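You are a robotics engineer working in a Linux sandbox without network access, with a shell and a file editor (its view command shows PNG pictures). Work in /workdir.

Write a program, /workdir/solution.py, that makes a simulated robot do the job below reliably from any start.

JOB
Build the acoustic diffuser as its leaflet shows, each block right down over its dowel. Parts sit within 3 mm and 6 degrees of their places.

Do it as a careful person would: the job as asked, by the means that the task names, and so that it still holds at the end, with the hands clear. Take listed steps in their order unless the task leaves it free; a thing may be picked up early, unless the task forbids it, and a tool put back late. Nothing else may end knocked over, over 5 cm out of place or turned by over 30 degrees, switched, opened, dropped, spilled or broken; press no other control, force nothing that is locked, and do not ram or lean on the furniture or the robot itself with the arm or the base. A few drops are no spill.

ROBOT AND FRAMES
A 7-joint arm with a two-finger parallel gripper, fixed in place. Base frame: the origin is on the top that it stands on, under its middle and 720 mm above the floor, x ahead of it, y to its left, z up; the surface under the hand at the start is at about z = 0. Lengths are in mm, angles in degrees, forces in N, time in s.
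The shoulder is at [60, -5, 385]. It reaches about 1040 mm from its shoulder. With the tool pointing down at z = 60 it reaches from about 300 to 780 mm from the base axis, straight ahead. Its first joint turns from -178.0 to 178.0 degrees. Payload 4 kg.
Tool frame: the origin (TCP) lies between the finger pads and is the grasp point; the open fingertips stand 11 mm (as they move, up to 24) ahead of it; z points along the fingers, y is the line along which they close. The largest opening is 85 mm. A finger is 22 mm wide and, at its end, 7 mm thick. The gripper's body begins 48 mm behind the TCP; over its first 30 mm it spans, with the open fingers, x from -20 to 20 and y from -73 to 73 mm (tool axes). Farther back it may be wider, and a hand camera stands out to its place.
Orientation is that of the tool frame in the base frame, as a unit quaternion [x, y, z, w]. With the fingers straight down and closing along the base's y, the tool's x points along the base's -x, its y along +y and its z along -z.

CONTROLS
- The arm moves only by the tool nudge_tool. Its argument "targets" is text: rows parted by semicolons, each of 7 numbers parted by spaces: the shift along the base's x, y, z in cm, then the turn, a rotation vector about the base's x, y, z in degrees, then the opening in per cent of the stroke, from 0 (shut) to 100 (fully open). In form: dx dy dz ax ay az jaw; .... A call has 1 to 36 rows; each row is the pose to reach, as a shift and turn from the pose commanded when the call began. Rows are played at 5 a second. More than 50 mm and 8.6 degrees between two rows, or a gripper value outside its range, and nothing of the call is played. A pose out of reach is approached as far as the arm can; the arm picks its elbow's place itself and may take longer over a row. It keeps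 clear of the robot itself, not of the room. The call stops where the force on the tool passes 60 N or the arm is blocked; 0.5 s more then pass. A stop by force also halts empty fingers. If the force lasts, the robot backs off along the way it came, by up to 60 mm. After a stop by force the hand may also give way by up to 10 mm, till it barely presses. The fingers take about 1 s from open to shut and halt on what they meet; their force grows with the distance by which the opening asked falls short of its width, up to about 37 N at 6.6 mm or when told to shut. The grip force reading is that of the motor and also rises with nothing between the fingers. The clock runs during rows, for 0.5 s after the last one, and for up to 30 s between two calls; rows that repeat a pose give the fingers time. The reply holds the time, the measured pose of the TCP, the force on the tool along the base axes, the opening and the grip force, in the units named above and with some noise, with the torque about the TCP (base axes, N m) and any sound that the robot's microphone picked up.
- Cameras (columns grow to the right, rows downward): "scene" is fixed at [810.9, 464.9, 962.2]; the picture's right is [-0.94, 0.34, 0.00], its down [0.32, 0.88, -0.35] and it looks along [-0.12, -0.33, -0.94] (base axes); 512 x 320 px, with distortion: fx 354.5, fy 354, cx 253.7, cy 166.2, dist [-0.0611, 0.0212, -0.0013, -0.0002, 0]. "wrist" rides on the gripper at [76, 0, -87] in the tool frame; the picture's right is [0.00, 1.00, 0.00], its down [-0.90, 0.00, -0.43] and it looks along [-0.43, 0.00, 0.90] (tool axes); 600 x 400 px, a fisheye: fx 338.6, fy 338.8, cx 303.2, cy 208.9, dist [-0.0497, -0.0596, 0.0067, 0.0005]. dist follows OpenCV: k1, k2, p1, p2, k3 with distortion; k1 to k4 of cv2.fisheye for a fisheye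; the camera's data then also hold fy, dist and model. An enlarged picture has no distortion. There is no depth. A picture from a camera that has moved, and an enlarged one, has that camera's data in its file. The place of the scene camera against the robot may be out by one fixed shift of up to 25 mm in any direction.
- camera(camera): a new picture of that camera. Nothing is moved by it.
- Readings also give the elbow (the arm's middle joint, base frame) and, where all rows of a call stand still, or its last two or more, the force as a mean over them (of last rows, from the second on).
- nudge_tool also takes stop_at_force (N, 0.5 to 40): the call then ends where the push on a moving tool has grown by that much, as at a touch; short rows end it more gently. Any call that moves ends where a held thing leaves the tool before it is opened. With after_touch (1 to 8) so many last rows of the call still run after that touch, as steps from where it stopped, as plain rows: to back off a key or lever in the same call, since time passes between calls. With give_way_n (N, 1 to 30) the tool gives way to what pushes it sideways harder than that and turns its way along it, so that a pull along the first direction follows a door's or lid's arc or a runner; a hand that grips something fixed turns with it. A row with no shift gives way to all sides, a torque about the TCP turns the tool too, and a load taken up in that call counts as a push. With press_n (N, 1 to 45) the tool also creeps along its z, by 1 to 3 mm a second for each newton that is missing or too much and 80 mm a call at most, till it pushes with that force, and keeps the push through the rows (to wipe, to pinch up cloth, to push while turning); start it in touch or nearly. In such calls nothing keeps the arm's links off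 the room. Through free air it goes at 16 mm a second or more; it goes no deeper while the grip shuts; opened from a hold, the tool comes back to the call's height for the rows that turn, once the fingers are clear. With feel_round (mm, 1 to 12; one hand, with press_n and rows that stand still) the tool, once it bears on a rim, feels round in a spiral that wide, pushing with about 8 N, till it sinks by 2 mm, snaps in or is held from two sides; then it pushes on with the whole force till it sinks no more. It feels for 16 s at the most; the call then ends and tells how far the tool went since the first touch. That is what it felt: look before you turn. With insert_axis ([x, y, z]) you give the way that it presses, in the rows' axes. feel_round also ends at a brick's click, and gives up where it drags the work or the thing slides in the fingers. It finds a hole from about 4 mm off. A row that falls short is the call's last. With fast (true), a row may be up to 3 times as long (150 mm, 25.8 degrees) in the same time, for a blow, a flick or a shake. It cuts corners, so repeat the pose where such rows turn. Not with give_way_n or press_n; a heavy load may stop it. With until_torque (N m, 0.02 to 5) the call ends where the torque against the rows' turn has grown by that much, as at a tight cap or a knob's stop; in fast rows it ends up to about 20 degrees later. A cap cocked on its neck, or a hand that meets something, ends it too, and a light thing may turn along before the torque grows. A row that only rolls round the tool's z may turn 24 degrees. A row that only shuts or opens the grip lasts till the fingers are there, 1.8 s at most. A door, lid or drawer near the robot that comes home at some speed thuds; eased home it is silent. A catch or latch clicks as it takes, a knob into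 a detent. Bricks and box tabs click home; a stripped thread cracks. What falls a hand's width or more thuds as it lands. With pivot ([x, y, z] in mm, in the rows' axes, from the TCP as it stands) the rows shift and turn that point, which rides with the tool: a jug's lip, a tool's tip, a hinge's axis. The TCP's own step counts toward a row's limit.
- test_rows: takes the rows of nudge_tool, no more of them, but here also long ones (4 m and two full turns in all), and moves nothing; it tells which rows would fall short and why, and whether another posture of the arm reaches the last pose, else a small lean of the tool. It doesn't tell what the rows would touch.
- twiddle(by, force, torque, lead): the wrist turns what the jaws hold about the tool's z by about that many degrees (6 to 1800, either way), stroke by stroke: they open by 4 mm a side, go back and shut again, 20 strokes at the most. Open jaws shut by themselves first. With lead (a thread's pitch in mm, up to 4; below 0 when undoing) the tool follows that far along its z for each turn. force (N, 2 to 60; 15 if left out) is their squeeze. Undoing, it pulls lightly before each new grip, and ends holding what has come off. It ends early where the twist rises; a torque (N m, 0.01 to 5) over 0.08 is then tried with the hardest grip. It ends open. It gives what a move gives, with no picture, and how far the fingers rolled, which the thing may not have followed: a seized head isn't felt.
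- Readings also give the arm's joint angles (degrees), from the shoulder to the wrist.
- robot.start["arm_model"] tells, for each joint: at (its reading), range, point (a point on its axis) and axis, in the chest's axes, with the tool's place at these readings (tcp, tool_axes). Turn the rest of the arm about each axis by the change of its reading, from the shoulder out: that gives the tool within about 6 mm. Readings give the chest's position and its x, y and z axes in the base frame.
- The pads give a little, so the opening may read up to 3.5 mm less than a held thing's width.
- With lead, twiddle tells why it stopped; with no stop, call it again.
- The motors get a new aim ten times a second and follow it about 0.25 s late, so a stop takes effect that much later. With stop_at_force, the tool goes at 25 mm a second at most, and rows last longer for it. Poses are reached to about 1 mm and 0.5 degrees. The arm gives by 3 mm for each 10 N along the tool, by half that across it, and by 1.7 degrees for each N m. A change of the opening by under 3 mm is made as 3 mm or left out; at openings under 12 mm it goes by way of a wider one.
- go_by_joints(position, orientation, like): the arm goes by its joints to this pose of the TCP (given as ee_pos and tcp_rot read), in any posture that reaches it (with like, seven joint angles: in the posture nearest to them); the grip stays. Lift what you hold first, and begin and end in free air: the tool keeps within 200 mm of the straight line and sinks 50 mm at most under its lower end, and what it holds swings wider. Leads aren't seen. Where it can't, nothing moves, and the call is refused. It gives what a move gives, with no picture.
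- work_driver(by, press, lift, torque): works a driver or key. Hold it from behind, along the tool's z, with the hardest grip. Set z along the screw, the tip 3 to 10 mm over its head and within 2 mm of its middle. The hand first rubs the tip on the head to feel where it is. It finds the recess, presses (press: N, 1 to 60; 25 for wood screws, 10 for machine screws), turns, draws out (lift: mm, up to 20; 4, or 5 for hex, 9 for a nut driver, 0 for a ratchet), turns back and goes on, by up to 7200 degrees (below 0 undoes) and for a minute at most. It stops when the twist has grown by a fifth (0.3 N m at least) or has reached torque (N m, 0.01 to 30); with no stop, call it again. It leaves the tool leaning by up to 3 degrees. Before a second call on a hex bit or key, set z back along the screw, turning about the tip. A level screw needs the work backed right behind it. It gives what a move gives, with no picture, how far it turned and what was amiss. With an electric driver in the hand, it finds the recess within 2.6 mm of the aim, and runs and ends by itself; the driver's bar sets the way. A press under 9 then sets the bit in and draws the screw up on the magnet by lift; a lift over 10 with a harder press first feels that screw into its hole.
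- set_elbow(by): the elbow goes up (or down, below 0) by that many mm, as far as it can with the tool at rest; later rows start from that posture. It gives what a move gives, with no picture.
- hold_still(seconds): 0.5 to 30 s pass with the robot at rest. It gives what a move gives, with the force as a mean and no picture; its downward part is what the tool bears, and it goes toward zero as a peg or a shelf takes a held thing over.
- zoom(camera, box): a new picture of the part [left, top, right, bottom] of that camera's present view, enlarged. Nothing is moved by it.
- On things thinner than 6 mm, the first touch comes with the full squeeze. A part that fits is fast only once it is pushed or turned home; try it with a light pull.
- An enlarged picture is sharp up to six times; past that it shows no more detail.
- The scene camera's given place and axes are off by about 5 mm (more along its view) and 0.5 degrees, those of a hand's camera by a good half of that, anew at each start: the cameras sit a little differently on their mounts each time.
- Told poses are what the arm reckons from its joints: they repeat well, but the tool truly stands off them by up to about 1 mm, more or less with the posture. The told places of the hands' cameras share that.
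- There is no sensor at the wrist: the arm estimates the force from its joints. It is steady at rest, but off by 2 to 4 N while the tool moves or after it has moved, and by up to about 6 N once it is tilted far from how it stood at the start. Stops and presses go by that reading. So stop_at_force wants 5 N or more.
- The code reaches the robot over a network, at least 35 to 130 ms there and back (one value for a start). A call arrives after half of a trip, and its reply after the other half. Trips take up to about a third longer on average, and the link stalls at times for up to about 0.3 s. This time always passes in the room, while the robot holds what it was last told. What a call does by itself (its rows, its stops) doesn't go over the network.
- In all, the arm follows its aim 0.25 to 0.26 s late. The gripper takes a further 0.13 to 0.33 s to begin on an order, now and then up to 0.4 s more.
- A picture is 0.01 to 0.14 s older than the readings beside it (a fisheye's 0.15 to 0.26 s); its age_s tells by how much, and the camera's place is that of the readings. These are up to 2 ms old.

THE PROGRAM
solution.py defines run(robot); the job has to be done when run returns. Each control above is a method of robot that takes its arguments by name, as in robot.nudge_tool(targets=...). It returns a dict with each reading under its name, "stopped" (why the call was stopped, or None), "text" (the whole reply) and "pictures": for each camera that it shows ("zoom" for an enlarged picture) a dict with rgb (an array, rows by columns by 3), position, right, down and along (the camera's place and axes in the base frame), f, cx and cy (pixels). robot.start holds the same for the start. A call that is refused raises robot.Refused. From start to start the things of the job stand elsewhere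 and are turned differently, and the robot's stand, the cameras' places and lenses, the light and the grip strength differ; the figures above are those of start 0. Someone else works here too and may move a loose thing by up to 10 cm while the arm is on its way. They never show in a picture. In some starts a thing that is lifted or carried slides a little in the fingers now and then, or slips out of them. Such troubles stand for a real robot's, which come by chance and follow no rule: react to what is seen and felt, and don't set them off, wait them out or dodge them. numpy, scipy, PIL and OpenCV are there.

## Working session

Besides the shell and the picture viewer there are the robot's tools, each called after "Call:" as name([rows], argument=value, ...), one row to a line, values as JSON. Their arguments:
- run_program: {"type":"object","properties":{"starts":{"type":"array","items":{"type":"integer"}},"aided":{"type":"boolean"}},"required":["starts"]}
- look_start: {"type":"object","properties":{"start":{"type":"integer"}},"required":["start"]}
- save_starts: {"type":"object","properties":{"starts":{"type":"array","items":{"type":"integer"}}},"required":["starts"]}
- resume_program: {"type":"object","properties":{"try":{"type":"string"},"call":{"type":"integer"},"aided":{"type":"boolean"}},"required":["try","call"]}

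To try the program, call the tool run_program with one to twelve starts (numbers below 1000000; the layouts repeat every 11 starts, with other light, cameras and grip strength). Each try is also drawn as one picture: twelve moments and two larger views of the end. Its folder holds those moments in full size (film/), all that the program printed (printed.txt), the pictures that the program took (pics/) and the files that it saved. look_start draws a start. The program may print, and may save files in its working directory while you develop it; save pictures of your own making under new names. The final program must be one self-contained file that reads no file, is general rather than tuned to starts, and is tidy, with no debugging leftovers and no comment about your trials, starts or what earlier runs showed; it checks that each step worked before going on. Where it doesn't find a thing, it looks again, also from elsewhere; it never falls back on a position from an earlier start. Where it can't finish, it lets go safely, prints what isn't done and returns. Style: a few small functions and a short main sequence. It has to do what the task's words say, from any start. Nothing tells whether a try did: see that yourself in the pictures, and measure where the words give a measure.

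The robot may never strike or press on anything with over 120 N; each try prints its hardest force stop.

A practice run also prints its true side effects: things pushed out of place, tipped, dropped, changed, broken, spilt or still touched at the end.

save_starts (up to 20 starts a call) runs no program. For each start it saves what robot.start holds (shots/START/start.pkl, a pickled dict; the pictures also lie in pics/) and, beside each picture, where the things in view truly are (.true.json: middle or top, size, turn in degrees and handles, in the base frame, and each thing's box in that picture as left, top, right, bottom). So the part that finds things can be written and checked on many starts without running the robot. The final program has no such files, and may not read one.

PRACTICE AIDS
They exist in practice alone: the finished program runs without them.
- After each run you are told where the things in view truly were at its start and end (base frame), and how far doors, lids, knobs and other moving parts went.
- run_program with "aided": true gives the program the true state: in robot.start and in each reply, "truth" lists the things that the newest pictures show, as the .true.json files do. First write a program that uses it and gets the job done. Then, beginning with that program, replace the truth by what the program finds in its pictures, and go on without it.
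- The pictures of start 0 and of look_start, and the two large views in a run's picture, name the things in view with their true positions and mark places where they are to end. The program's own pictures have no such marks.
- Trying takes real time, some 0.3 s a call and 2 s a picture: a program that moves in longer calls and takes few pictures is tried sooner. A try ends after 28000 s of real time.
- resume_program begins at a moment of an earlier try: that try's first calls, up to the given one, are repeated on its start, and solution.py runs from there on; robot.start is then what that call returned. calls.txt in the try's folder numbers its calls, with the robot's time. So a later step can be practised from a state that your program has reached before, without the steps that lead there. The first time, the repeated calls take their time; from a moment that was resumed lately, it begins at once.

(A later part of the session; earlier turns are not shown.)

```bash
cd /workdir && ls && wc -l src/*.py && cat dev/build.sh && cat src/a_head.py src/b_vision.py
```

```text
__pycache__
dev
pics
runs
shots
solution.py
src
start0
tmp
  270 src/a_head.py
  362 src/b_vision.py
  137 src/c_arm.py
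  160 src/d_bench.py
  154 src/e_plan.py
  285 src/f_skills.py
   30 src/g_main.py
 1398 total
#!/bin/bash
# usage: build.sh [extra files]
cd /workdir; cat src/[a-z]_*.py "$@" > solution.py; python3 -m py_compile solution.py
"""Build the acoustic diffuser: read the leaflet's plan, then set each block over its dowel.

Things are found by colour and measured by fitting their edges in enlarged pictures.
Lengths are in mm, angles in degrees and forces in N; poses are 4 x 4 matrices.
"""
import contextlib
import copy
import itertools
from functools import cache, cached_property

import cv2
import numpy as np
from scipy import ndimage
from scipy.optimize import least_squares
from scipy.spatial.transform import Rotation

# The kit. The kinds of block are listed in the order of the leaflet's steps.
HEIGHTS = {"short": 30.0, "low": 55.0, "medium": 80.0, "tall": 105.0}
SIDE, PITCH, ROUNDING = 38.0, 39.0, 0.8
FLOOR, RIM, DOWEL_TOP = 20.0, 28.0, 34.0
CELLS = [(column, row) for row in range(3) for column in range(4)]

# The robot.
SHOULDER = np.array([60.0, 0.0, 385.0])
UPPER_ARM, FOREARM, HAND = 421.0, 314.0, 310.0
WIDE_OPEN = 85.0
LEANS = (0, 8, 15, 20, 25, 30, 35)
LOOKOUT, CARRY = 330.0, 145.0

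# How far a fit may leave its first guess: shifts along, then turns about, the thing's own axes.
ON_TABLE = (10, 10, 1.0, 0.3, 0.3, 10)
IN_HAND = (5, 1.0, 5, 0.4, 3, 0.6)
FALLEN = (3, 3, 3, 1, 1, 1)
ANYHOW = (10, 10, 10, 10, 10, 10)
FREE = (10, 10, 10, 3, 3, 10)

UP = np.array([0.0, 0.0, 1.0])


class Trouble(Exception):
    """A step did not work out."""


# ---------------------------------------------------------------- geometry

def pose(position=(0, 0, 0), turn=(0, 0, 0)):
    """A pose from a position and either a rotation vector or a rotation matrix."""
    matrix = np.eye(4)
    matrix[:3, :3] = turn if np.ndim(turn) == 2 else cv2.Rodrigues(np.radians(turn))[0]
    matrix[:3, 3] = position
    return matrix


def spin(angle):
    return pose(turn=(0, 0, angle))


def about(centre, turn):
    """The motion that turns everything about a point."""
    return pose(centre, turn) @ pose(-centre)


def raised(place, by):
    return pose((0, 0, by)) @ place


def settled(place):
    """The pose in which a thing on the table comes to rest: upright, if it is near that."""
    return pose(place[:3, 3] * (1, 1, 0), (0, 0, bearing(place[:, 0]))) if place[2, 2] > 0.8 else place


def turn_of(matrix):
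    return Rotation.from_matrix(matrix[:3, :3]).as_rotvec(degrees=True)


def apply(matrix, points):
    return np.atleast_2d(points) @ matrix[..., :3, :3].swapaxes(-1, -2) + matrix[..., None, :3, 3]


def unit(vectors):
    return vectors / (np.linalg.norm(vectors, axis=-1, keepdims=True) + 1e-12)


def wrap(angle, period=360.0):
    return (angle + period / 2) % period - period / 2


def bearing(vector):
    return np.degrees(np.arctan2(vector[1], vector[0]))


def towards(angle):
    return spin(angle)[:3, 0]


def apart(a, b):
    """The horizontal distance between two poses."""
    return np.linalg.norm(a[:2, 3] - b[:2, 3])


def lattice(*axes):
    return np.array(list(itertools.product(*axes)), float)


def span(reach, step):
    return np.arange(-reach, reach + step / 2, step)


def box(low, high):
    """A solid box, as the matrix that maps the cube from -1 to 1 onto it."""
    return pose(np.add(low, high) / 2, np.diag(np.abs(np.subtract(high, low)) / 2))


def corners(boxes):
    return apply(boxes, lattice((-1, 1), (-1, 1), (-1, 1))).reshape(-1, 3)


def grown(boxes, by):
    boxes = boxes.copy()
    boxes[:, :3, :3] *= 1 + by / np.linalg.norm(boxes[:, :3, :3], axis=1, keepdims=True)
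    return boxes


def hidden(points, eye, boxes):
    """For each point, whether a box stands between it and the eye."""
    inverse = np.linalg.inv(boxes)
    start = apply(inverse, points)
    way = apply(inverse, eye) - start + 1e-9
    near, far = (-1 - start) / way, (1 - start) / way
    enter, leave = np.minimum(near, far).max(-1), np.maximum(near, far).min(-1)
    return ((leave > np.maximum(enter, 0)) & (enter < 1)).any(0)


def gap(these, those, most=25.0):
    """The least separation between two sets of boxes, up to the most that matters; below 0 where they overlap."""
    sizes = np.abs(these[:, None, :3, :3]).sum(-1) + np.abs(those[:, :3, :3]).sum(-1)
    near = np.nonzero((np.abs(these[:, None, :3, 3] - those[:, :3, 3]) - sizes).max(-1) < most)
    a, b = these[near[0], :3].swapaxes(1, 2), those[near[1], :3].swapaxes(1, 2)
    crossed = np.cross(a[:, :3, None], b[:, None, :3]).reshape(-1, 9, 3)
    axes = unit(np.concatenate([a[:, :3], b[:, :3], crossed + 1e-6], axis=1))
    along = np.abs(axes @ np.concatenate([a[:, 3:] - b[:, 3:], a[:, :3], b[:, :3]], axis=1).swapaxes(1, 2))
    return (along[..., 0] - along[..., 1:].sum(-1)).max(-1).min(initial=most)


# ---------------------------------------------------------------- shapes

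def edge(start, end, face_a, face_b, rounding=ROUNDING, step=3.0):
    """Samples along an edge: place, direction, the normals of its two faces, and its rounding."""
    length = np.linalg.norm(np.subtract(end, start))
    way = np.subtract(end, start) / length
    places = start + np.linspace(1.5, length - 1.5, int(length / step))[:, None] * way
    return np.hstack([places, np.tile([*way, *face_a, *face_b, rounding], (len(places), 1))])


def ring(x, y, z, side, facing=UP, **options):
    """The four edges of a level rectangle; their side faces look out (side 1), in (-1) or are none (0)."""
    points = np.array([(x[0], y[0], z), (x[1], y[0], z), (x[1], y[1], z), (x[0], y[1], z)], float)
    return [edge(a, b, facing, side * unit(np.cross(b - a, UP)) if side else facing, **options)
            for a, b in zip(points, np.roll(points, -1, axis=0))]


def cell_centre(cell):
    """A dowel's foot in the board's frame, whose -y side bears the label."""
    return np.array([(cell[0] - 1.5) * PITCH, (cell[1] - 1) * PITCH + 8, FLOOR])


def block_shape(height):
    """Solids and edges of a block; its origin is the mouth of its hole."""
    half = SIDE / 2
    sides = (-half, half)
    edges = ring(sides, sides, height, 1, step=2) + ring(sides, sides, 0, 1, -UP, step=2)
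    edges += [edge((x, y, 0), (x, y, height), (x / half, 0, 0), (0, y / half, 0)) for x in sides for y in sides]
    return np.array([box((-half, -half, 0), (half, half, height))]), np.vstack(edges)


def board_shape():
    """A tray with twelve dowels and, on its -y side, a ledge that bears the label."""
    x, y = 92.2, 80.7
    solids = [box((-x, -y, 0), (x, y, FLOOR))]
    solids += [box((left, 16 - y, FLOOR), (left + 14, y, RIM)) for left in (-x, x - 14)]
    solids += [box((-x, front, FLOOR), (x, front + 14, RIM)) for front in (16 - y, y - 14)]
    edges = ring((-x, x), (16 - y, y), RIM, 1, step=4) + ring((14 - x, x - 14), (30 - y, y - 14), RIM, -1, step=4)
    edges += [line for i, line in enumerate(ring((-x, x), (-y, 15 - y), FLOOR, 1, step=4)) if i != 2]
    for cell in CELLS:
        foot = cell_centre(cell)
        solids.append(box(foot - (4, 4, 0), foot + (4, 4, DOWEL_TOP - FLOOR)))
        edges += [[*(foot + 2.5 * towards(angle) + (DOWEL_TOP - FLOOR + 0.01) * UP), *towards(angle + 90), *UP, *UP, 0]
                  for angle in range(0, 360, 45)]
    return np.array(solids), np.vstack(edges)


SHEET = pose((0, -96.0, 4.0), (60, 0, 0))
PLAN = SHEET @ pose((127.0, 64.0, 0), np.diag((0.64, 0.64, 0)))


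def leaflet_shape():
    """A sheet that leans on a stand; the plan on it is the board, drawn smaller."""
    solids = [SHEET @ box((-210, 0, -4), (210, 302, 0)), box((-170, -15, 0), (170, 97, 130))]
    lines = ring((-210, 210), (0, 302), 0, 0, rounding=0, step=8)
    drawn = ring((-92.5, 92.5), (-81, 81), 0, 0, rounding=0, step=6)
    drawn += [edge((x, -50, 0), (x, 66, 0), UP, UP, 0, 6) for x in span(78, PITCH)]
    drawn += [edge((-78, y, 0), (78, y, 0), UP, UP, 0, 6) for y in span(58.5, PITCH) + 8]
    edges = np.vstack(lines + drawn)
    count = sum(map(len, lines))
    edges[:count, :3], edges[count:, :3] = apply(SHEET, edges[:count, :3]), apply(PLAN, edges[count:, :3])
    edges[:, 3:12] = (edges[:, 3:12].reshape(-1, 3) @ SHEET[:3, :3].T).reshape(-1, 9)
    return np.array(solids), edges


SHAPES = {"board": board_shape(), "leaflet": leaflet_shape(),
          **{kind: block_shape(height) for kind, height in HEIGHTS.items()}}
TABLE = np.array([box((-2000, -2000, -50), (2000, 2000, 0))])


def fingertip(opening):
    """How far the fingertips stand ahead of the TCP."""
    return np.sqrt(57.5 ** 2 - (opening / 2 - 5.7) ** 2) - 33


@cache
def finger_boxes(opening):
    pad, tip = opening / 2, fingertip(opening)
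    parts = [((-11, pad, tip - 38), (11, pad + 7.5, tip)), ((-9, pad, tip - 38), (9, pad + 15, tip - 8)),
             ((-15, pad, tip - 58), (15, pad + 32, tip - 37)), ((-20, 2 + 0.62 * pad, -85), (20, 60 + 0.3 * pad, tip - 52))]
    return np.array([box(np.multiply(low, (1, side, 1)), np.multiply(high, (1, side, 1)))
                     for low, high in parts for side in (-1, 1)] + [box((-32, -42, -85), (32, 42, -61))])


WRIST_BOXES = np.array([box((-39, -42, -145), (39, 42, -75)), box((-56, -24, -130), (-30, 24, -80)),
                        box((30, -16, -120), (98, 16, -80)), box((0, -47, -190), (80, 47, -145)),
                        box((-47, -47, -355), (47, 47, -135))])


class Thing:
    """A board, leaflet or block at a pose in the base frame; faith is the evidence for which end has the hole."""

    def __init__(self, kind, place):
        self.kind, self.pose, self.faith = kind, place, 0.0
        self.solids, self.edges = SHAPES[kind]

    def at(self, place):
        """A copy of the thing at another pose."""
        twin = copy.copy(self)
        twin.pose = place
        return twin

    def attach(self, kind, position):
        """Make an upright block part of this thing's shape."""
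        solids, edges = SHAPES[kind]
        self.solids = np.concatenate([self.solids, pose(position) @ solids])
        self.edges = np.vstack([self.edges, edges + np.pad(position, (0, 10))])

    @property
    def boxes(self):
        return self.pose @ self.solids

    @property
    def middle(self):
        return self.boxes[0, :3, 3]

    @property
    def standing(self):
        """Whether it stands upright on the table."""
        return self.pose[2, 2] > 0.996 and abs(self.pose[2, 3]) < 6


def boxes_of(things):
    return np.concatenate([thing.boxes for thing in things] + [np.empty((0, 4, 4))])


# ---------------------------------------------------------------- pictures

class Picture:
    """An enlarged (pinhole) picture, with the parts of the hand that stand in its view."""

    def __init__(self, data, mount=np.eye(4), hand=np.empty((0, 4, 4))):
        self.rgb = np.float32(data["rgb"])
        self.focus, self.centre = data["f"], np.array([data["cx"], data["cy"]])
        axes = Rotation.from_matrix(np.column_stack([data["right"], data["down"], data["along"]]))
        self.told = pose(data["position"], axes.as_matrix())
        self.pose, self.hand = self.told @ mount, hand

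    @property
    def eye(self):
        return self.pose[:3, 3]

    def project(self, points):
        local = (points - self.eye) @ self.pose[:3, :3]
        return self.centre + self.focus * local[..., :2] / np.maximum(local[..., 2:], 1e-3)

    def rays(self, pixels):
        return np.insert((pixels - self.centre) / self.focus, 2, 1, axis=-1) @ self.pose[:3, :3].T

    def shows(self, points, boxes):
        pixels = self.project(points)
        inside = ((pixels > 3) & (pixels < np.array(self.rgb.shape[1::-1]) - 4)).all(-1)
        return inside & ~hidden(points, self.eye, np.concatenate([self.hand, boxes]))

    def read(self, layer, points):
        """A layer's values where the points are seen; 0 outside the picture."""
        pixels = np.float32(self.project(points).reshape(-1, points.shape[-2], 2)).clip(-9, 9999)
        return cv2.remap(layer, pixels, None, cv2.INTER_NEAREST).reshape(points.shape[:-1] + layer.shape[2:])

    def silhouette(self, boxes):
        """A mask of what the boxes cover."""
        mask = np.zeros(self.rgb.shape[:2], np.float32)
        for solid in boxes:
            cv2.fillConvexPoly(mask, cv2.convexHull(np.int32(self.project(corners(solid)).clip(-9999, 9999))), 1)
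        return mask

    def scale(self, point):
        """Pixels to the mm at a point."""
        return self.focus / np.linalg.norm(point - self.eye)

    @cached_property
    def smooth(self):
        return cv2.GaussianBlur(self.rgb, (0, 0), 0.7)

    @cached_property
    def slopes(self):
        """The products xx, xy and yy of the colour gradient, levelled so that faint edges count too."""
        dx, dy = (cv2.Sobel(self.smooth, -1, *order) / 8 for order in ((1, 0), (0, 1)))
        products = np.dstack([(dx * dx).sum(2), (dx * dy).sum(2), (dy * dy).sum(2)])
        return products / (products[..., :1] + products[..., 2:] + 60)

    @cached_property
    def colours(self):
        """Masks of the kit's colours, judged against the picture's own greys."""
        log = np.log(self.smooth + 4)
        red, yellow, light = log[..., 0] - log[..., 1], log[..., 1] - log[..., 2], log.mean(2)
        grey = (np.abs(red - 0.05) < 0.13) & (np.abs(yellow - 0.08) < 0.16) & (light > np.log(60))
        red, yellow, light = (layer - np.median(layer[grey] if grey.any() else layer) for layer in (red, yellow, light))
        glaring = (self.smooth[..., 0] > 245) & (yellow > 0.15) & (red < 0.3)
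        wood = ((red > 0.07) & (yellow > 0.16) & (yellow > 1.45 * red) & (red < 0.4)) | glaring
        warm = (red > 0.12) & ~wood
        orange = warm & (red > 0.3) & (yellow + 0.45 * light > 0.3)
        label = warm & (red > 0.25) & (yellow < 0.45 * red)
        masks = {"short": wood, "low": red < -0.3, "medium": orange, "label": label,
                 "tall": warm & ~orange & ~label & (light < -0.05),
                 "grey": (np.abs(red) < 0.1) & (np.abs(yellow) < 0.17) & (light > -1)}
        masks["block"] = np.any([masks[kind] for kind in HEIGHTS], axis=0)
        return {name: np.float32(mask) for name, mask in masks.items()}


# ---------------------------------------------------------------- fitting

def outline(thing, picture, others):
    """The thing's edge samples that face the camera: points, normals in the picture, weights, and which are seen."""
    places, ways, face_a, face_b, rounding = np.split(thing.edges, (3, 6, 9, 12), axis=1)
    eye = apply(np.linalg.inv(thing.pose), picture.eye)
    sight = unit(eye - places)
    facing = np.array([(face_a * sight).sum(1), (face_b * sight).sum(1)])
    crease = facing.min(0) > 0
    sideways = unit(np.cross(ways, sight))
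    sideways *= np.sign((sideways * (face_a + face_b)).sum(1, keepdims=True))
    bulge = np.where(crease[:, None], unit(face_a + face_b), sideways)
< truncated lines 378-394 >
... before, here, after = slope[:, :-2], slope[:, 1:-1], slope[:, 2:]
    merit = np.where((here > before) & (here >= after), here * np.exp(-(steps[2:-2] / reach) ** 2), 0)
    best = np.arange(len(pixels)), merit.argmax(1)
    fraction = 0.25 * (before[best] - after[best]) / (before[best] - 2 * here[best] + after[best] - 1e-9)
    return steps[2:-2][best[1]] + fraction.clip(-0.5, 0.5), merit[best] > 3


def search(thing, pictures, others, places, shifts, step):
    """Each of the places, shifted so that the thing's edges lie on the pictures'; the best comes first."""
    layers = [cv2.GaussianBlur(picture.slopes, (0, 0), max(0.5, 0.4 * step * picture.scale(thing.middle)))
              for picture in pictures]
    found = []
    for place in places:
        merits, count = np.zeros(len(shifts)), 10
        for picture, slopes in zip(pictures, layers):
            points, normals, _, _ = outline(thing.at(place), picture, others)
            if len(points):
                nx, ny = normals.T
                across = np.column_stack([nx * nx - 0.3 * ny * ny, 2.6 * nx * ny, ny * ny - 0.3 * nx * nx])
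                merits += picture.read(slopes, points + shifts[:, None]).reshape(len(shifts), -1) @ across.ravel()
                count += len(points)
        found.append((merits.max() / np.sqrt(count), pose(shifts[merits.argmax()]) @ place))
    return [place for _, place in sorted(found, key=lambda entry: -entry[0])]


def edge_errors(thing, picture, others, reach):
    """For each edge sample: how it moves with the thing's pose, its offset, a pixel's size there, and its weight."""
    points, normals, weights, seen = outline(thing, picture, others)
    if len(points) < 12:
        return np.empty((0, 9)), 0.0
    pixels = picture.project(points)
    offsets, found = nearest_edges(picture, pixels, normals, reach)
    size = (points - picture.eye) @ picture.pose[:3, 2] / picture.focus
    tilt = ((pixels - picture.centre) * normals).sum(1) / picture.focus
    pull = np.column_stack([normals, -tilt]) @ picture.pose[:3, :3].T @ thing.pose[:3, :3]
    twist = np.radians(np.cross(apply(np.linalg.inv(thing.pose), points), pull))
    return np.column_stack([pull, twist, offsets, size, found * weights]), seen.mean()


def refine(thing, pictures, others, slack):
    """Fit the thing's pose to the pictures' edges; gives the shares of its edges that match and that are seen."""
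    guess, stiffness = thing.pose, 1 / np.square(slack)
    for reach in (5, 4, 3, 2.5, 2.5):
        errors, seen = zip(*(edge_errors(thing, picture, others, reach) for picture in pictures))
        if not any(seen):
            return 0.0, 0.0
        slopes, (offsets, size, weights) = np.vstack(errors)[:, :6], np.vstack(errors)[:, 6:].T
        drift = np.linalg.inv(guess) @ thing.pose
        drift, change = np.r_[drift[:3, 3], turn_of(drift)], np.zeros(6)
        for softness in (reach / 2, reach / 4, reach / 5):
            misfit = offsets - slopes @ change / size
            trust = weights / (0.2 + 0.1 * size ** 2) / (1 + (misfit / softness) ** 2) ** 2
            change = np.linalg.solve((slopes.T * trust) @ slopes + np.diag(stiffness),
                                     (slopes.T * trust) @ (offsets * size) - stiffness * drift)
        thing.pose = thing.pose @ pose(change[:3], change[3:])
    return np.mean((weights > 0) & (np.abs(misfit) < 0.7 + 0.2 / size)), sum(seen)


def settle(thing, picture, others, reach, angle, step=1.5):
    """Fit a thing that rests within reach and angle of its pose, at about the same height and tilt."""
    radius = np.linalg.norm((corners(thing.boxes[0]) - thing.middle)[:, :2], axis=1).max()
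    places = [about(thing.middle, turn * UP) @ thing.pose
              for turn in span(angle, angle / np.ceil(np.radians(angle) * radius / step / 1.5))]
    thing.pose = search(thing, [picture], others, places, lattice(span(reach, step), span(reach, step), [0]), step)[0]
    return refine(thing, [picture], others, ON_TABLE if thing.standing else FALLEN)


def fit_held(block, tool, picture, others):
    """Fit a block that may have slid or swung between the pads; gives the share of its edges that match."""
    pads, fits = apply(tool, 15 * UP)[0], []
    for angles, reach, step, bonus in (([0], 2.5, 0.5, 1.08), (span(14, 2), 16, 1.0, 1.0)):
        places = [about(pads, angle * tool[:3, 1]) @ block.pose for angle in angles]
        shifts = lattice(span(reach, step), span(2, step), span(reach, step)) @ block.pose[:3, :3].T
        for place in search(block, [picture], others, places, shifts, step)[:4]:
            trial = block.at(place)
            match = refine(trial, [picture], others, IN_HAND)[0]
            fits.append((bonus * match * len(outline(trial, picture, others)[0]), match, trial.pose))
        if match > 0.92:
            break
    _, match, block.pose = max(fits, key=lambda entry: entry[0])
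    return match


def colour_match(block, picture, others):
    """How far the block's faces show its colour, and its surroundings do not."""
    solid = block.boxes[0]
    faces = apply(solid, np.vstack([np.roll(lattice(span(0.6, 0.6), span(0.6, 0.6), (-1, 1)), axis, 1)
                                    for axis in range(3)]))
    around, boxes, mask = corners(grown(block.boxes, 5)), boxes_of([block, *others]), picture.colours[block.kind]
    inside, outside = picture.shows(faces, grown(boxes, -0.5)), picture.shows(around, boxes)
    return (picture.read(mask, faces) @ inside / max(inside.sum(), 4)
            - 0.5 * picture.read(mask, around) @ outside / max(outside.sum(), 2))


def hole_evidence(block, picture, others):
    """Above 0 if the end face in view bears out which end has the hole, below 0 if it tells against that."""
    facing = block.pose[:3, 2] @ unit(picture.eye - block.middle)
    face = apply(block.pose, lattice(span(13, 1), span(13, 1), [HEIGHTS[block.kind] * (facing > 0)]))
    facing = block.pose[:3, 2] @ unit(picture.eye - face.mean(0)) * np.sign(facing), np.sign(facing)
    if facing[0] < 0.25 or not picture.shows(face, boxes_of(others)).all():
        return 0.0
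    light = cv2.blur(np.log(picture.read(picture.smooth, face).sum(1) + 12).reshape(27, 27), (4, 4))
    beside = np.min([light[:11, 8:19], light[16:, 8:19], light[8:19, :11], light[8:19, 16:]], axis=0)
    depth = (beside - light[8:19, 8:19]).max()
    block.debug = depth, facing[0], picture.scale(block.middle)
    return facing[0] * facing[1] * np.clip((0.12 - depth) / 0.08, -1, 1)


# ---------------------------------------------------------------- finding

def ground(centre, reach, step):
    """A grid of points on the table, as rows by columns by 3."""
    x, y = np.meshgrid(span(reach, step) + centre[0], span(reach, step) + centre[1])
    return np.dstack([x, y, np.zeros_like(x)])


def stencil(points, weights, step):
    """A filter kernel that sums a ground map at the given points."""
    cells = np.rint(points[:, :2] / step).astype(int)
    reach = np.abs(cells).max()
    kernel = np.zeros((2 * reach + 1, 2 * reach + 1), np.float32)
    np.add.at(kernel, (cells[:, 1] + reach, cells[:, 0] + reach), weights)
    return kernel


def guess_board(picture, centre, reach):
    """The pose, up to a half turn, of the best board-sized patch of wood on the grey table, and its merit."""
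    step = 4.0
    grid, colours = ground(centre, reach + 150, step), picture.colours
    solid = np.minimum(*(picture.read(colours["block"] + colours["label"], grid + z * UP) for z in (2, FLOOR)))
    wood = picture.read(colours["short"], grid + RIM * UP)
    points = lattice(span(112, step), span(100, step), [0])
    beyond = (np.abs(points[:, :2]) - (92.5, 81)).max(1)
    inner, rim, outer = beyond < 0, (beyond < 0) & (beyond > -24), beyond > 2
    found = []
    for angle in range(0, 180, 4):
        turned = apply(spin(angle), points)
        merit = cv2.filter2D(solid, -1, stencil(turned, 0.5 * inner / inner.sum() - outer / outer.sum(), step))
        merit += cv2.filter2D(wood, -1, stencil(turned, 0.5 * rim / rim.sum(), step))
        found.append((merit.max(), pose(grid.reshape(-1, 3)[merit.argmax()], (0, 0, angle))))
    return max(found, key=lambda entry: entry[0])


def find_board(board, picture, others, centre):
    """The pose of the board within some 250 mm of the centre, or None."""
    guess = guess_board(picture, centre, 150)[1]
    trials = [board.at(guess @ spin(flip)) for flip in (0, 180)]
    match, seen, trial = max(((*settle(trial, picture, others, 12, 6, 2.0), trial) for trial in trials),
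                             key=lambda entry: entry[0])
    return trial.pose if match > 0.75 and seen > 0.35 else None


def guess_blocks(picture, kind, centre):
    """Places where an upright block of this kind would fill its colour's patch."""
    grid, height = ground(centre, 540, 3.0), HEIGHTS[kind]
    filled = np.min([picture.read(picture.colours[name], grid + z * UP)
                     for name, z in (("block", 3), (kind, 0.6 * height), (kind, height - 1))], axis=0)
    merit = cv2.GaussianBlur(filled, (0, 0), 3.5) - 0.6 * cv2.blur(filled, (35, 35))
    peaks = (merit == cv2.dilate(merit, np.ones((9, 9)))) & (merit > 0.42)
    return grid[peaks][np.argsort(-merit[peaks])][:12]


def block_merit(block, picture, others, reach, angle):
    """Fit a block; gives how well the picture bears it out (0 to 1), or None if too little of it is seen."""
    allowance = 0 if block.standing else 0.35
    match, seen = settle(block, picture, others, reach, angle)
    return min(match, colour_match(block, picture, others) + allowance) if seen > 0.5 else None


def guess_fallen(pictures, kind, known, centre, reach):
    """Places where the pictures agree on a well-lit face of this kind's colour that no known thing accounts for."""
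    grid = np.stack([ground(centre, reach, 4.0) + z * UP for z in range(30, 150, 8)])
    total, views = 0, 0.7
    for picture in pictures:
        size = picture.scale(centre)
        clear = 1 - picture.silhouette(np.concatenate([picture.hand, grown(known, 3)]))
        lit = picture.smooth.sum(2) * picture.colours[kind] * clear
        disc = cv2.getStructuringElement(cv2.MORPH_ELLIPSE, (int(9 * size) * 2 + 1,) * 2)
        faces = cv2.GaussianBlur(cv2.erode(lit, disc), (0, 0), HEIGHTS[kind] / 5 * size)
        total = total + picture.read(faces - cv2.GaussianBlur(faces, (0, 0), HEIGHTS[kind] * size), grid)
        views = views + picture.read(clear, grid)
    merit = total / views * np.exp(-np.sum((grid - centre)[..., :2] ** 2, axis=-1) / reach ** 2)
    peaks = (merit == ndimage.maximum_filter(merit, (15, 11, 11))) & (merit > 0.3 * merit.max())
    return grid[peaks][np.argsort(-merit[peaks])]


def fit_fallen(kind, face, pictures, others):
    """The block, lying any way, that best fits the pictures below this face, and how well they bear it out."""
    block = Thing(kind, pose(face - (0, 0, 19 + HEIGHTS[kind] / 2)))
    turns = [Rotation.from_euler("ZYZ", (yaw, tilt, spun), degrees=True).as_rotvec(degrees=True)
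             for tilt in range(0, 91, 15) for spun in range(0, 90, 15)
             for yaw in np.arange(0, 360, 15 / np.sin(np.radians(tilt + 1)))]
    sketch = block.at(block.pose)
    sketch.edges = block.edges[::4]
    places = search(sketch, pictures, [], [about(block.middle, turn) @ block.pose for turn in turns],
                    lattice(span(15, 3), span(15, 3), span(12, 4)), 4)
    fits = []
    for place in places[:10]:
        nearby = [about(block.at(place).middle, turn) @ place for turn in lattice(*[span(6, 6)] * 3)]
        trial = block.at(search(sketch.at(place), pictures, [], nearby, lattice(*[span(4, 2)] * 3), 2)[0])
        for _ in range(2):
            match, seen = refine(trial, pictures, others, ANYHOW)
        fits.append((match * min(seen / 1.5, 1), trial))
    return max(fits, key=lambda entry: entry[0])


def plan_points(cells, x=(0,), y=(0,)):
    """Points of the plan's cells in the leaflet's frame."""
    return apply(PLAN, np.array([cell_centre(cell) + offset for cell in cells for offset in lattice(x, y, [0])]))


def find_leaflet(picture, others):
    """The leaflet, found by laying its plan over the picture's colours with each teal patch as each cell, or None."""
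    colours = picture.colours
    labels, count = ndimage.label(cv2.erode(colours["low"], np.ones((3, 3))))
    if not count:
        return None
    patches = np.array(ndimage.center_of_mass(labels > 0, labels, range(1, count + 1)))[:, ::-1]
    rays, cells = picture.rays(patches)[:40], plan_points(CELLS)
    spots = picture.eye + rays[:, None] * ((cells[:, 2] - picture.eye[2]) / rays[:, 2:])[..., None]
    frame = apply(PLAN, np.vstack([lattice((-85, 85), span(70, 35), [0]), lattice(span(40, 40), (-58, 74), [0])]))
    margin = apply(PLAN, np.vstack([lattice((-102, 102), span(70, 35), [0]), lattice(span(60, 30), [-90], [0])]))
    found = []
    for angle in range(0, 360, 3):
        origins = (spots - apply(spin(angle), cells)).reshape(-1, 1, 3)
        merit = sum(picture.read(colours[name], origins + apply(spin(angle), points)).mean(1)
                    for name, points in (("short", frame), ("grey", margin)))
        merit += sum(picture.read(colours[kind], origins + apply(spin(angle), cells)).sum(1).clip(0, 3) / 6
                     for kind in HEIGHTS)
        merit *= (picture.eye - origins[:, 0]) @ towards(angle - 90) > 0
        found.append((merit.max(), pose(origins[merit.argmax(), 0], (0, 0, angle))))
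    leaflet = Thing("leaflet", max(found, key=lambda entry: entry[0])[1])
    match, seen = settle(leaflet, picture, others, 16, 9, 2.0)
    return leaflet if match > 0.75 and seen > 0.45 else None


def plan_votes(leaflet, picture, others):
    """For each cell of the plan and each kind of block, the share of the cell seen in that kind's colour."""
    points = apply(leaflet.pose, plan_points(CELLS, span(10, 10), span(10, 10)))
    seen = picture.shows(points, grown(boxes_of(others), 3))
    return np.array([(picture.read(picture.colours[kind], points) * seen).reshape(len(CELLS), -1).mean(1)
                     for kind in HEIGHTS]).T


def fit_mount(sightings):
    """The hand camera's true pose in its told one that makes views of the board agree, and their misfit."""
    points = corners(SHAPES["board"][0][:1])
    seen = [apply(np.linalg.inv(picture.pose) @ board.pose, points) for picture, board in sightings]
    first = sightings[0][1].pose

    def misfits(x):
        mount, board = pose(x[:3], x[3:6]), pose((first[0, 3] + x[6], first[1, 3] + x[7], x[8]), x[9:])
        placed = apply(board @ spin(bearing(first[:, 0])), points)
        errors = [apply(picture.told @ mount, local) - placed for (picture, _), local in zip(sightings, seen)]
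        return np.r_[np.ravel(errors) / 1.5, x / (4, 4, 4, 0.5, 0.5, 0.5, 100, 100, 0.3, 0.1, 0.1, 100)]

    fit = least_squares(misfits, np.zeros(12), loss="soft_l1")
    return pose(fit.x[:3], fit.x[3:6]), 1.5 * np.abs(fit.fun[:-12]).max()
```

```bash
cd /workdir && cat src/c_*.py src/d_bench.py
```

```text
# ---------------------------------------------------------------- the arm

def tool_pose(position, heading, lean):
    """The fingers point down, leaning towards the heading, which is also the camera's side."""
    return pose(position) @ spin(heading) @ pose(turn=(0, -lean, 0)) @ pose(turn=(180, 0, 0))


def stance(tool):
    """A tool pose's heading and lean."""
    heading = bearing(tool[:3, 1]) + 90
    return heading, np.degrees(np.arctan2(tool[:3, 2] @ towards(heading), -tool[2, 2]))


def backed(tool, by):
    """The tool, drawn back as steeply upward as the fingers allow."""
    return pose(by * unit(UP - tool[2, 1] * tool[:3, 1])) @ tool


def azimuth(position):
    return bearing(position[:2] - SHOULDER[:2])


def roll(tool):
    """The heading as seen from the shoulder; the last joint stands at about this angle."""
    return wrap(stance(tool)[0] - azimuth(tool[:3, 3]))


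def wrist_and_elbow(tool):
    wrist = tool[:3, 3] - HAND * tool[:3, 2]
    line, length = unit(wrist - SHOULDER), np.linalg.norm(wrist - SHOULDER)
    along = min((UPPER_ARM ** 2 - FOREARM ** 2 + length ** 2) / (2 * length), UPPER_ARM)
    return wrist, SHOULDER + along * line + np.sqrt(UPPER_ARM ** 2 - along ** 2) * unit(UP - line[2] * line)


def reach_margin(tool):
    """About how many mm the pose lies within the arm's easy reach."""
    wrist, elbow = wrist_and_elbow(tool)
    stretch = np.linalg.norm(wrist - SHOULDER)
    bend = np.degrees(np.arccos(unit(wrist - elbow) @ tool[:3, 2]))
    return min(722 - stretch, stretch - 280, 4 * (112 - bend))


def within_reach(tool):
    """The pose, drawn towards the middle of the arm's range as far as is needed."""
    outward = towards(azimuth(tool[:3, 3]))
    sign = np.sign(480 - (wrist_and_elbow(tool)[0] - SHOULDER) @ outward)
    for _ in range(80):
        if reach_margin(tool) > 0:
            break
        tool = pose(5 * sign * outward) @ tool
    return tool


def forearm_box(tool):
    wrist, elbow = wrist_and_elbow(tool)
    way = unit(elbow - wrist)
    side = unit(np.cross(way, UP + 1e-3))
    return pose(wrist, np.column_stack([side, np.cross(way, side), way])) @ box((-50, -50, 0), (50, 50, FOREARM))[None]


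def arm_boxes(tool, opening):
    return np.concatenate([tool @ finger_boxes(opening), tool @ WRIST_BOXES, forearm_box(tool)])


def straight(start, end, step):
    """Poses along a straight line, at most one step and one row's turn apart."""
    shift, turn = end[:3, 3] - start[:3, 3], turn_of(end @ np.linalg.inv(start))
    count = int(max(np.linalg.norm(shift) / step, np.linalg.norm(turn) / 8)) + 1
    return [pose(start[:3, 3] + t * shift, pose(turn=t * turn)[:3, :3] @ start[:3, :3])
            for t in np.arange(1, count + 1) / count]


def swing(start, end, last_joint):
    """Poses on an arc round the base, along which the last joint unwinds and the arm stays within reach."""
    a, b = (np.array([azimuth(tool[:3, 3]), roll(tool), stance(tool)[1],
                      np.linalg.norm(tool[:2, 3] - SHOULDER[:2]), tool[2, 3]]) for tool in (start, end))
    a[1] = last_joint + wrap(a[1] - last_joint)
    around, rolled, leant, out, up = b - a
    count = int(max(np.hypot(around + rolled, leant) / 7, np.linalg.norm([14 * around, out, up]) / 35)) + 1
    return [within_reach(tool_pose(SHOULDER * (1, 1, 0) + out * towards(around) + up * UP, around + rolled, leant))
            for around, rolled, leant, out, up in np.linspace(a, b, count + 1)[1:]]


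class Arm:
    """The robot's controls, in terms of poses in the base frame."""

    def __init__(self, robot):
        self.robot, self.lens = robot, robot.start["pictures"]["wrist"]
        self.jaw, self.aim, self.mount = robot.start["opening"], None, np.eye(4)
        self.take(robot.start)
        self.camera = np.linalg.inv(self.pose) @ Picture(self.lens).told

    def take(self, reply):
        """Note a reply's readings. The aim is kept within the play that the arm leaves around it."""
        self.pose = pose(reply["ee_pos"], Rotation.from_quat(reply["tcp_rot"]).as_matrix())
        self.opening, self.force, self.stopped = reply["opening"], np.array(reply["force"]), reply["stopped"]
        self.last_joint, self.elbow = reply["joint angles"][6], np.array(reply["elbow"])
        aim = self.pose if self.aim is None else self.aim
        turn = pose(turn=turn_of(aim @ np.linalg.inv(self.pose)).clip(-0.35, 0.35))
        self.aim = pose(self.pose[:3, 3] + (aim - self.pose)[:3, 3].clip(-0.8, 0.8), (turn @ self.pose)[:3, :3])

    def follow(self, poses, **options):
        """Play the poses as rows; tells whether the last one was reached without a stop."""
        for first in range(0, len(poses), 36):
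            batch = poses[first:first + 36]
            rows = [[*(row - self.aim)[:3, 3] / 10, *turn_of(row @ np.linalg.inv(self.aim)), min(self.jaw / 0.85, 100)]
                    for row in batch]
            reply = self.robot.nudge_tool(targets="; ".join(" ".join(f"{v:.4f}" for v in row) for row in rows), **options)
            self.aim = batch[-1]
            self.take(reply)
            miss = np.linalg.inv(batch[-1]) @ self.pose
            if self.stopped or np.linalg.norm(miss[:3, 3]) > 8 or np.linalg.norm(turn_of(miss)) > 4:
                return False
        return True

    def glide(self, *targets, step=40.0, **options):
        """Go through the targets on straight lines and come to rest."""
        legs = [straight(start, end, step) for start, end in zip([self.aim, *targets], targets)]
        return self.follow([*itertools.chain(*legs), targets[-1]], **options)

    def grip(self, opening):
        self.jaw = opening
        self.follow([self.aim])

    def look(self, points=None):
        """An enlarged picture from the hand camera that takes in the points, or else all that it can."""
        wide = lattice((-9, 9), (-9, 9), [1])
        local = unit(wide if points is None else apply(np.linalg.inv(self.pose @ self.camera), points))
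        pixels = (self.lens["cx"], self.lens["cy"]) + self.lens["f"] * np.arccos(local[:, 2:]) * unit(local[:, :2])
        rows, columns = self.lens["rgb"].shape[:2]
        limits = np.array([(columns - rows) / 2, 0]), np.array([(columns + rows) / 2, rows])
        low, high = (pixels.min(0) - 8).clip(limits[0], limits[1] - 100), pixels.max(0) + 8
        high = high.clip(low + 100, limits[1])
        data = self.robot.zoom(camera="wrist", box=[int(v) for v in (*low, *high)])["pictures"]["zoom"]
        return Picture(data, self.mount, grown(self.pose @ finger_boxes(self.opening), 1.5))


# ---------------------------------------------------------------- what stands where

class Bench:
    """What is known of the things on the table, kept up to date from the hand camera's pictures."""

    def __init__(self, board):
        self.board, self.board_found = board, True
        self.leaflet = self.held = self.mishap = None
        self.loose, self.placed, self.homes, self.shunned = [], {}, [], []
        self.votes = np.zeros((len(CELLS), len(HEIGHTS)))

    def besides(self, *things):
        known = (self.board if self.board_found else None, self.leaflet, self.held, *self.loose)
        return [thing for thing in known if thing and thing not in things]

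    def obstacles(self, *things):
        return np.concatenate([boxes_of(self.besides(self.held, *things)), TABLE])

    def plan(self):
        """The kind of block for each cell, or None while the leaflet's plan is in doubt."""
        second, first = np.sort(self.votes)[:, -2:].T
        kinds = [list(HEIGHTS)[index] for index in self.votes.argmax(1)]
        sure = (first > 2 * second + 0.5).all() and all(kinds.count(kind) == 3 for kind in HEIGHTS)
        return dict(zip(CELLS, kinds)) if sure else None

    def seat(self, cell):
        return self.board.pose @ pose(cell_centre(cell))

    def every(self, kind):
        """All known things of a kind, be they loose, held or in their places."""
        return ([thing for thing in self.besides() if thing.kind == kind]
                + [Thing(kind, self.seat(cell)) for cell in self.placed if self.placed[cell] == kind])

    def lacks(self, kind):
        return len(self.every(kind)) < 3

    def complete(self):
        return self.board_found and self.leaflet and self.plan() and not any(map(self.lacks, HEIGHTS))

    def free_cells(self, kind):
        return [cell for cell, wanted in self.plan().items() if wanted == kind and cell not in self.placed]

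    def on_board(self):
        """The loose blocks that lie on the board."""
        above = self.board.pose @ box((-80, -66, 0), (80, 70, 300))[None]
        return [block for block in self.loose if gap(block.boxes, above) < 0]

    def admit(self, block):
        """Count a loose block as placed if it sits right down in a free cell of its kind; tells whether it does."""
        for cell in self.free_cells(block.kind):
            error = np.linalg.inv(self.seat(cell)) @ block.pose
            if np.abs(error[:3, 3]).max() < 2.8 and error[2, 2] > 0.998 and abs(wrap(bearing(error[:, 0]), 90)) < 4:
                self.loose.remove(block)
                self.placed[cell] = block.kind
                self.board.attach(block.kind, cell_centre(cell))
                return True
        return False

    def lose(self, block):
        """Forget a block that may now lie any way near where it was."""
        self.loose = [other for other in self.loose if other is not block]
        self.mishap = block.middle

    def track_board(self, picture):
        """Follow the board; tells whether this picture gives its pose."""
        others = self.besides(self.board)
        trial = self.board.at(self.board.pose)
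        match, seen = settle(trial, picture, others, 4, 2, 1.0)
        if match > 0.6 and seen > 0.2:
            place = trial.pose
        elif self.board_found and seen <= 0.2:
            return False
        else:
            place = find_board(self.board, picture, others, self.board.middle)
        self.board_found = place is not None
        if self.board_found:
            self.board.pose = place
        return self.board_found

    def track_leaflet(self, picture):
        others = self.besides(self.leaflet)
        if self.leaflet:
            match, seen = settle(self.leaflet.at(self.leaflet.pose), picture, others, 4, 2, 2.0)
            if match < 0.5 and seen > 0.3:
                self.leaflet = None
        self.leaflet = self.leaflet or find_leaflet(picture, others)
        if self.leaflet and not self.plan():
            self.votes += plan_votes(self.leaflet, picture, others)

    def check_ends(self, block, picture):
        """Turn the block's pose over if the pictures show its hole at the other end."""
        block.faith = min(block.faith, 1) + hole_evidence(block, picture, self.besides(block))
        if block.faith < 0:
            block.pose, block.faith = block.pose @ pose(HEIGHTS[block.kind] * UP, (180, 0, 0)), -block.faith

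    def track_blocks(self, picture):
        """Follow the loose blocks and forget those that are gone; gives the ones that do not look as they should."""
        doubted = []
        for block in list(self.loose):
            others = self.besides(block)
            for reach, angle, needed in ((5, 6, 0.6), (21, 45, 0.7)):
                trial = block.at(block.pose)
                merit = block_merit(trial, picture, others, reach, angle)
                if merit is None:
                    break
                if merit > needed:
                    block.pose = trial.pose
                    self.check_ends(block, picture)
                    break
            else:
                doubted.append(block)
                if colour_match(block, picture, others) < 0.45:
                    self.loose.remove(block)
        return doubted

    def find_standing(self, picture, kind):
        for spot in guess_blocks(picture, kind, self.board.middle):
            block, others = Thing(kind, pose(spot)), self.besides()
            if self.lacks(kind) and gap(block.boxes, boxes_of(others)) > -15:
                merit = block_merit(block, picture, others, 12, 45)
                if merit is not None and merit > 0.7 and gap(block.boxes, boxes_of(others)) > -4:
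                    self.loose.append(block)
                    self.homes.append(block.pose[:3, 3] * (1, 1, 0))

    def suspects(self, pictures, kind, centre, reach):
        return guess_fallen(pictures, kind, boxes_of(self.every(kind) + self.every("leaflet")), centre, reach)

    def find_fallen(self, pictures, kind, centre):
        """Add the block, lying any way, that close pictures from several sides show near the centre."""
        for face in self.suspects(pictures, kind, centre, 40)[:2]:
            merit, block = fit_fallen(kind, face, pictures, self.besides())
            if merit > 0.7 and gap(block.boxes, self.obstacles()) > -4:
                block.pose = settled(block.pose) if block.standing else block.pose
                self.loose.append(block)
                for picture in pictures:
                    self.check_ends(block, picture)
                return self.plan() and self.admit(block)

    def observe(self, picture):
        """Bring everything up to date; gives the loose blocks that are in doubt."""
        self.track_leaflet(picture)
        self.track_board(picture)
        doubted = self.track_blocks(picture)
        for kind in filter(self.lacks, HEIGHTS):
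            if self.mishap is None:
                self.find_standing(picture, kind)
        return doubted

    def free_spots(self, block, shy_of):
        """The roomiest places, handy for the arm, among and between those where blocks have stood."""
        obstacles = np.concatenate([boxes_of(self.besides(block)), grown(boxes_of(shy_of), 70)])
        column = box((-20, -20, 0), (20, 20, 100))
        spots, chosen = [(a + b) / 2 for a, b in itertools.combinations_with_replacement(self.homes, 2)], []
        room = [gap(pose(spot) @ column[None], obstacles, 60) for spot in spots]
        for index in np.argsort(0.15 * np.abs(np.linalg.norm(spots, axis=1) - 550) - room):
            if room[index] > 15 and all(np.linalg.norm(spots[index] - other) > 50 for other in chosen):
                chosen.append(spots[index])
        return chosen[:5]
```

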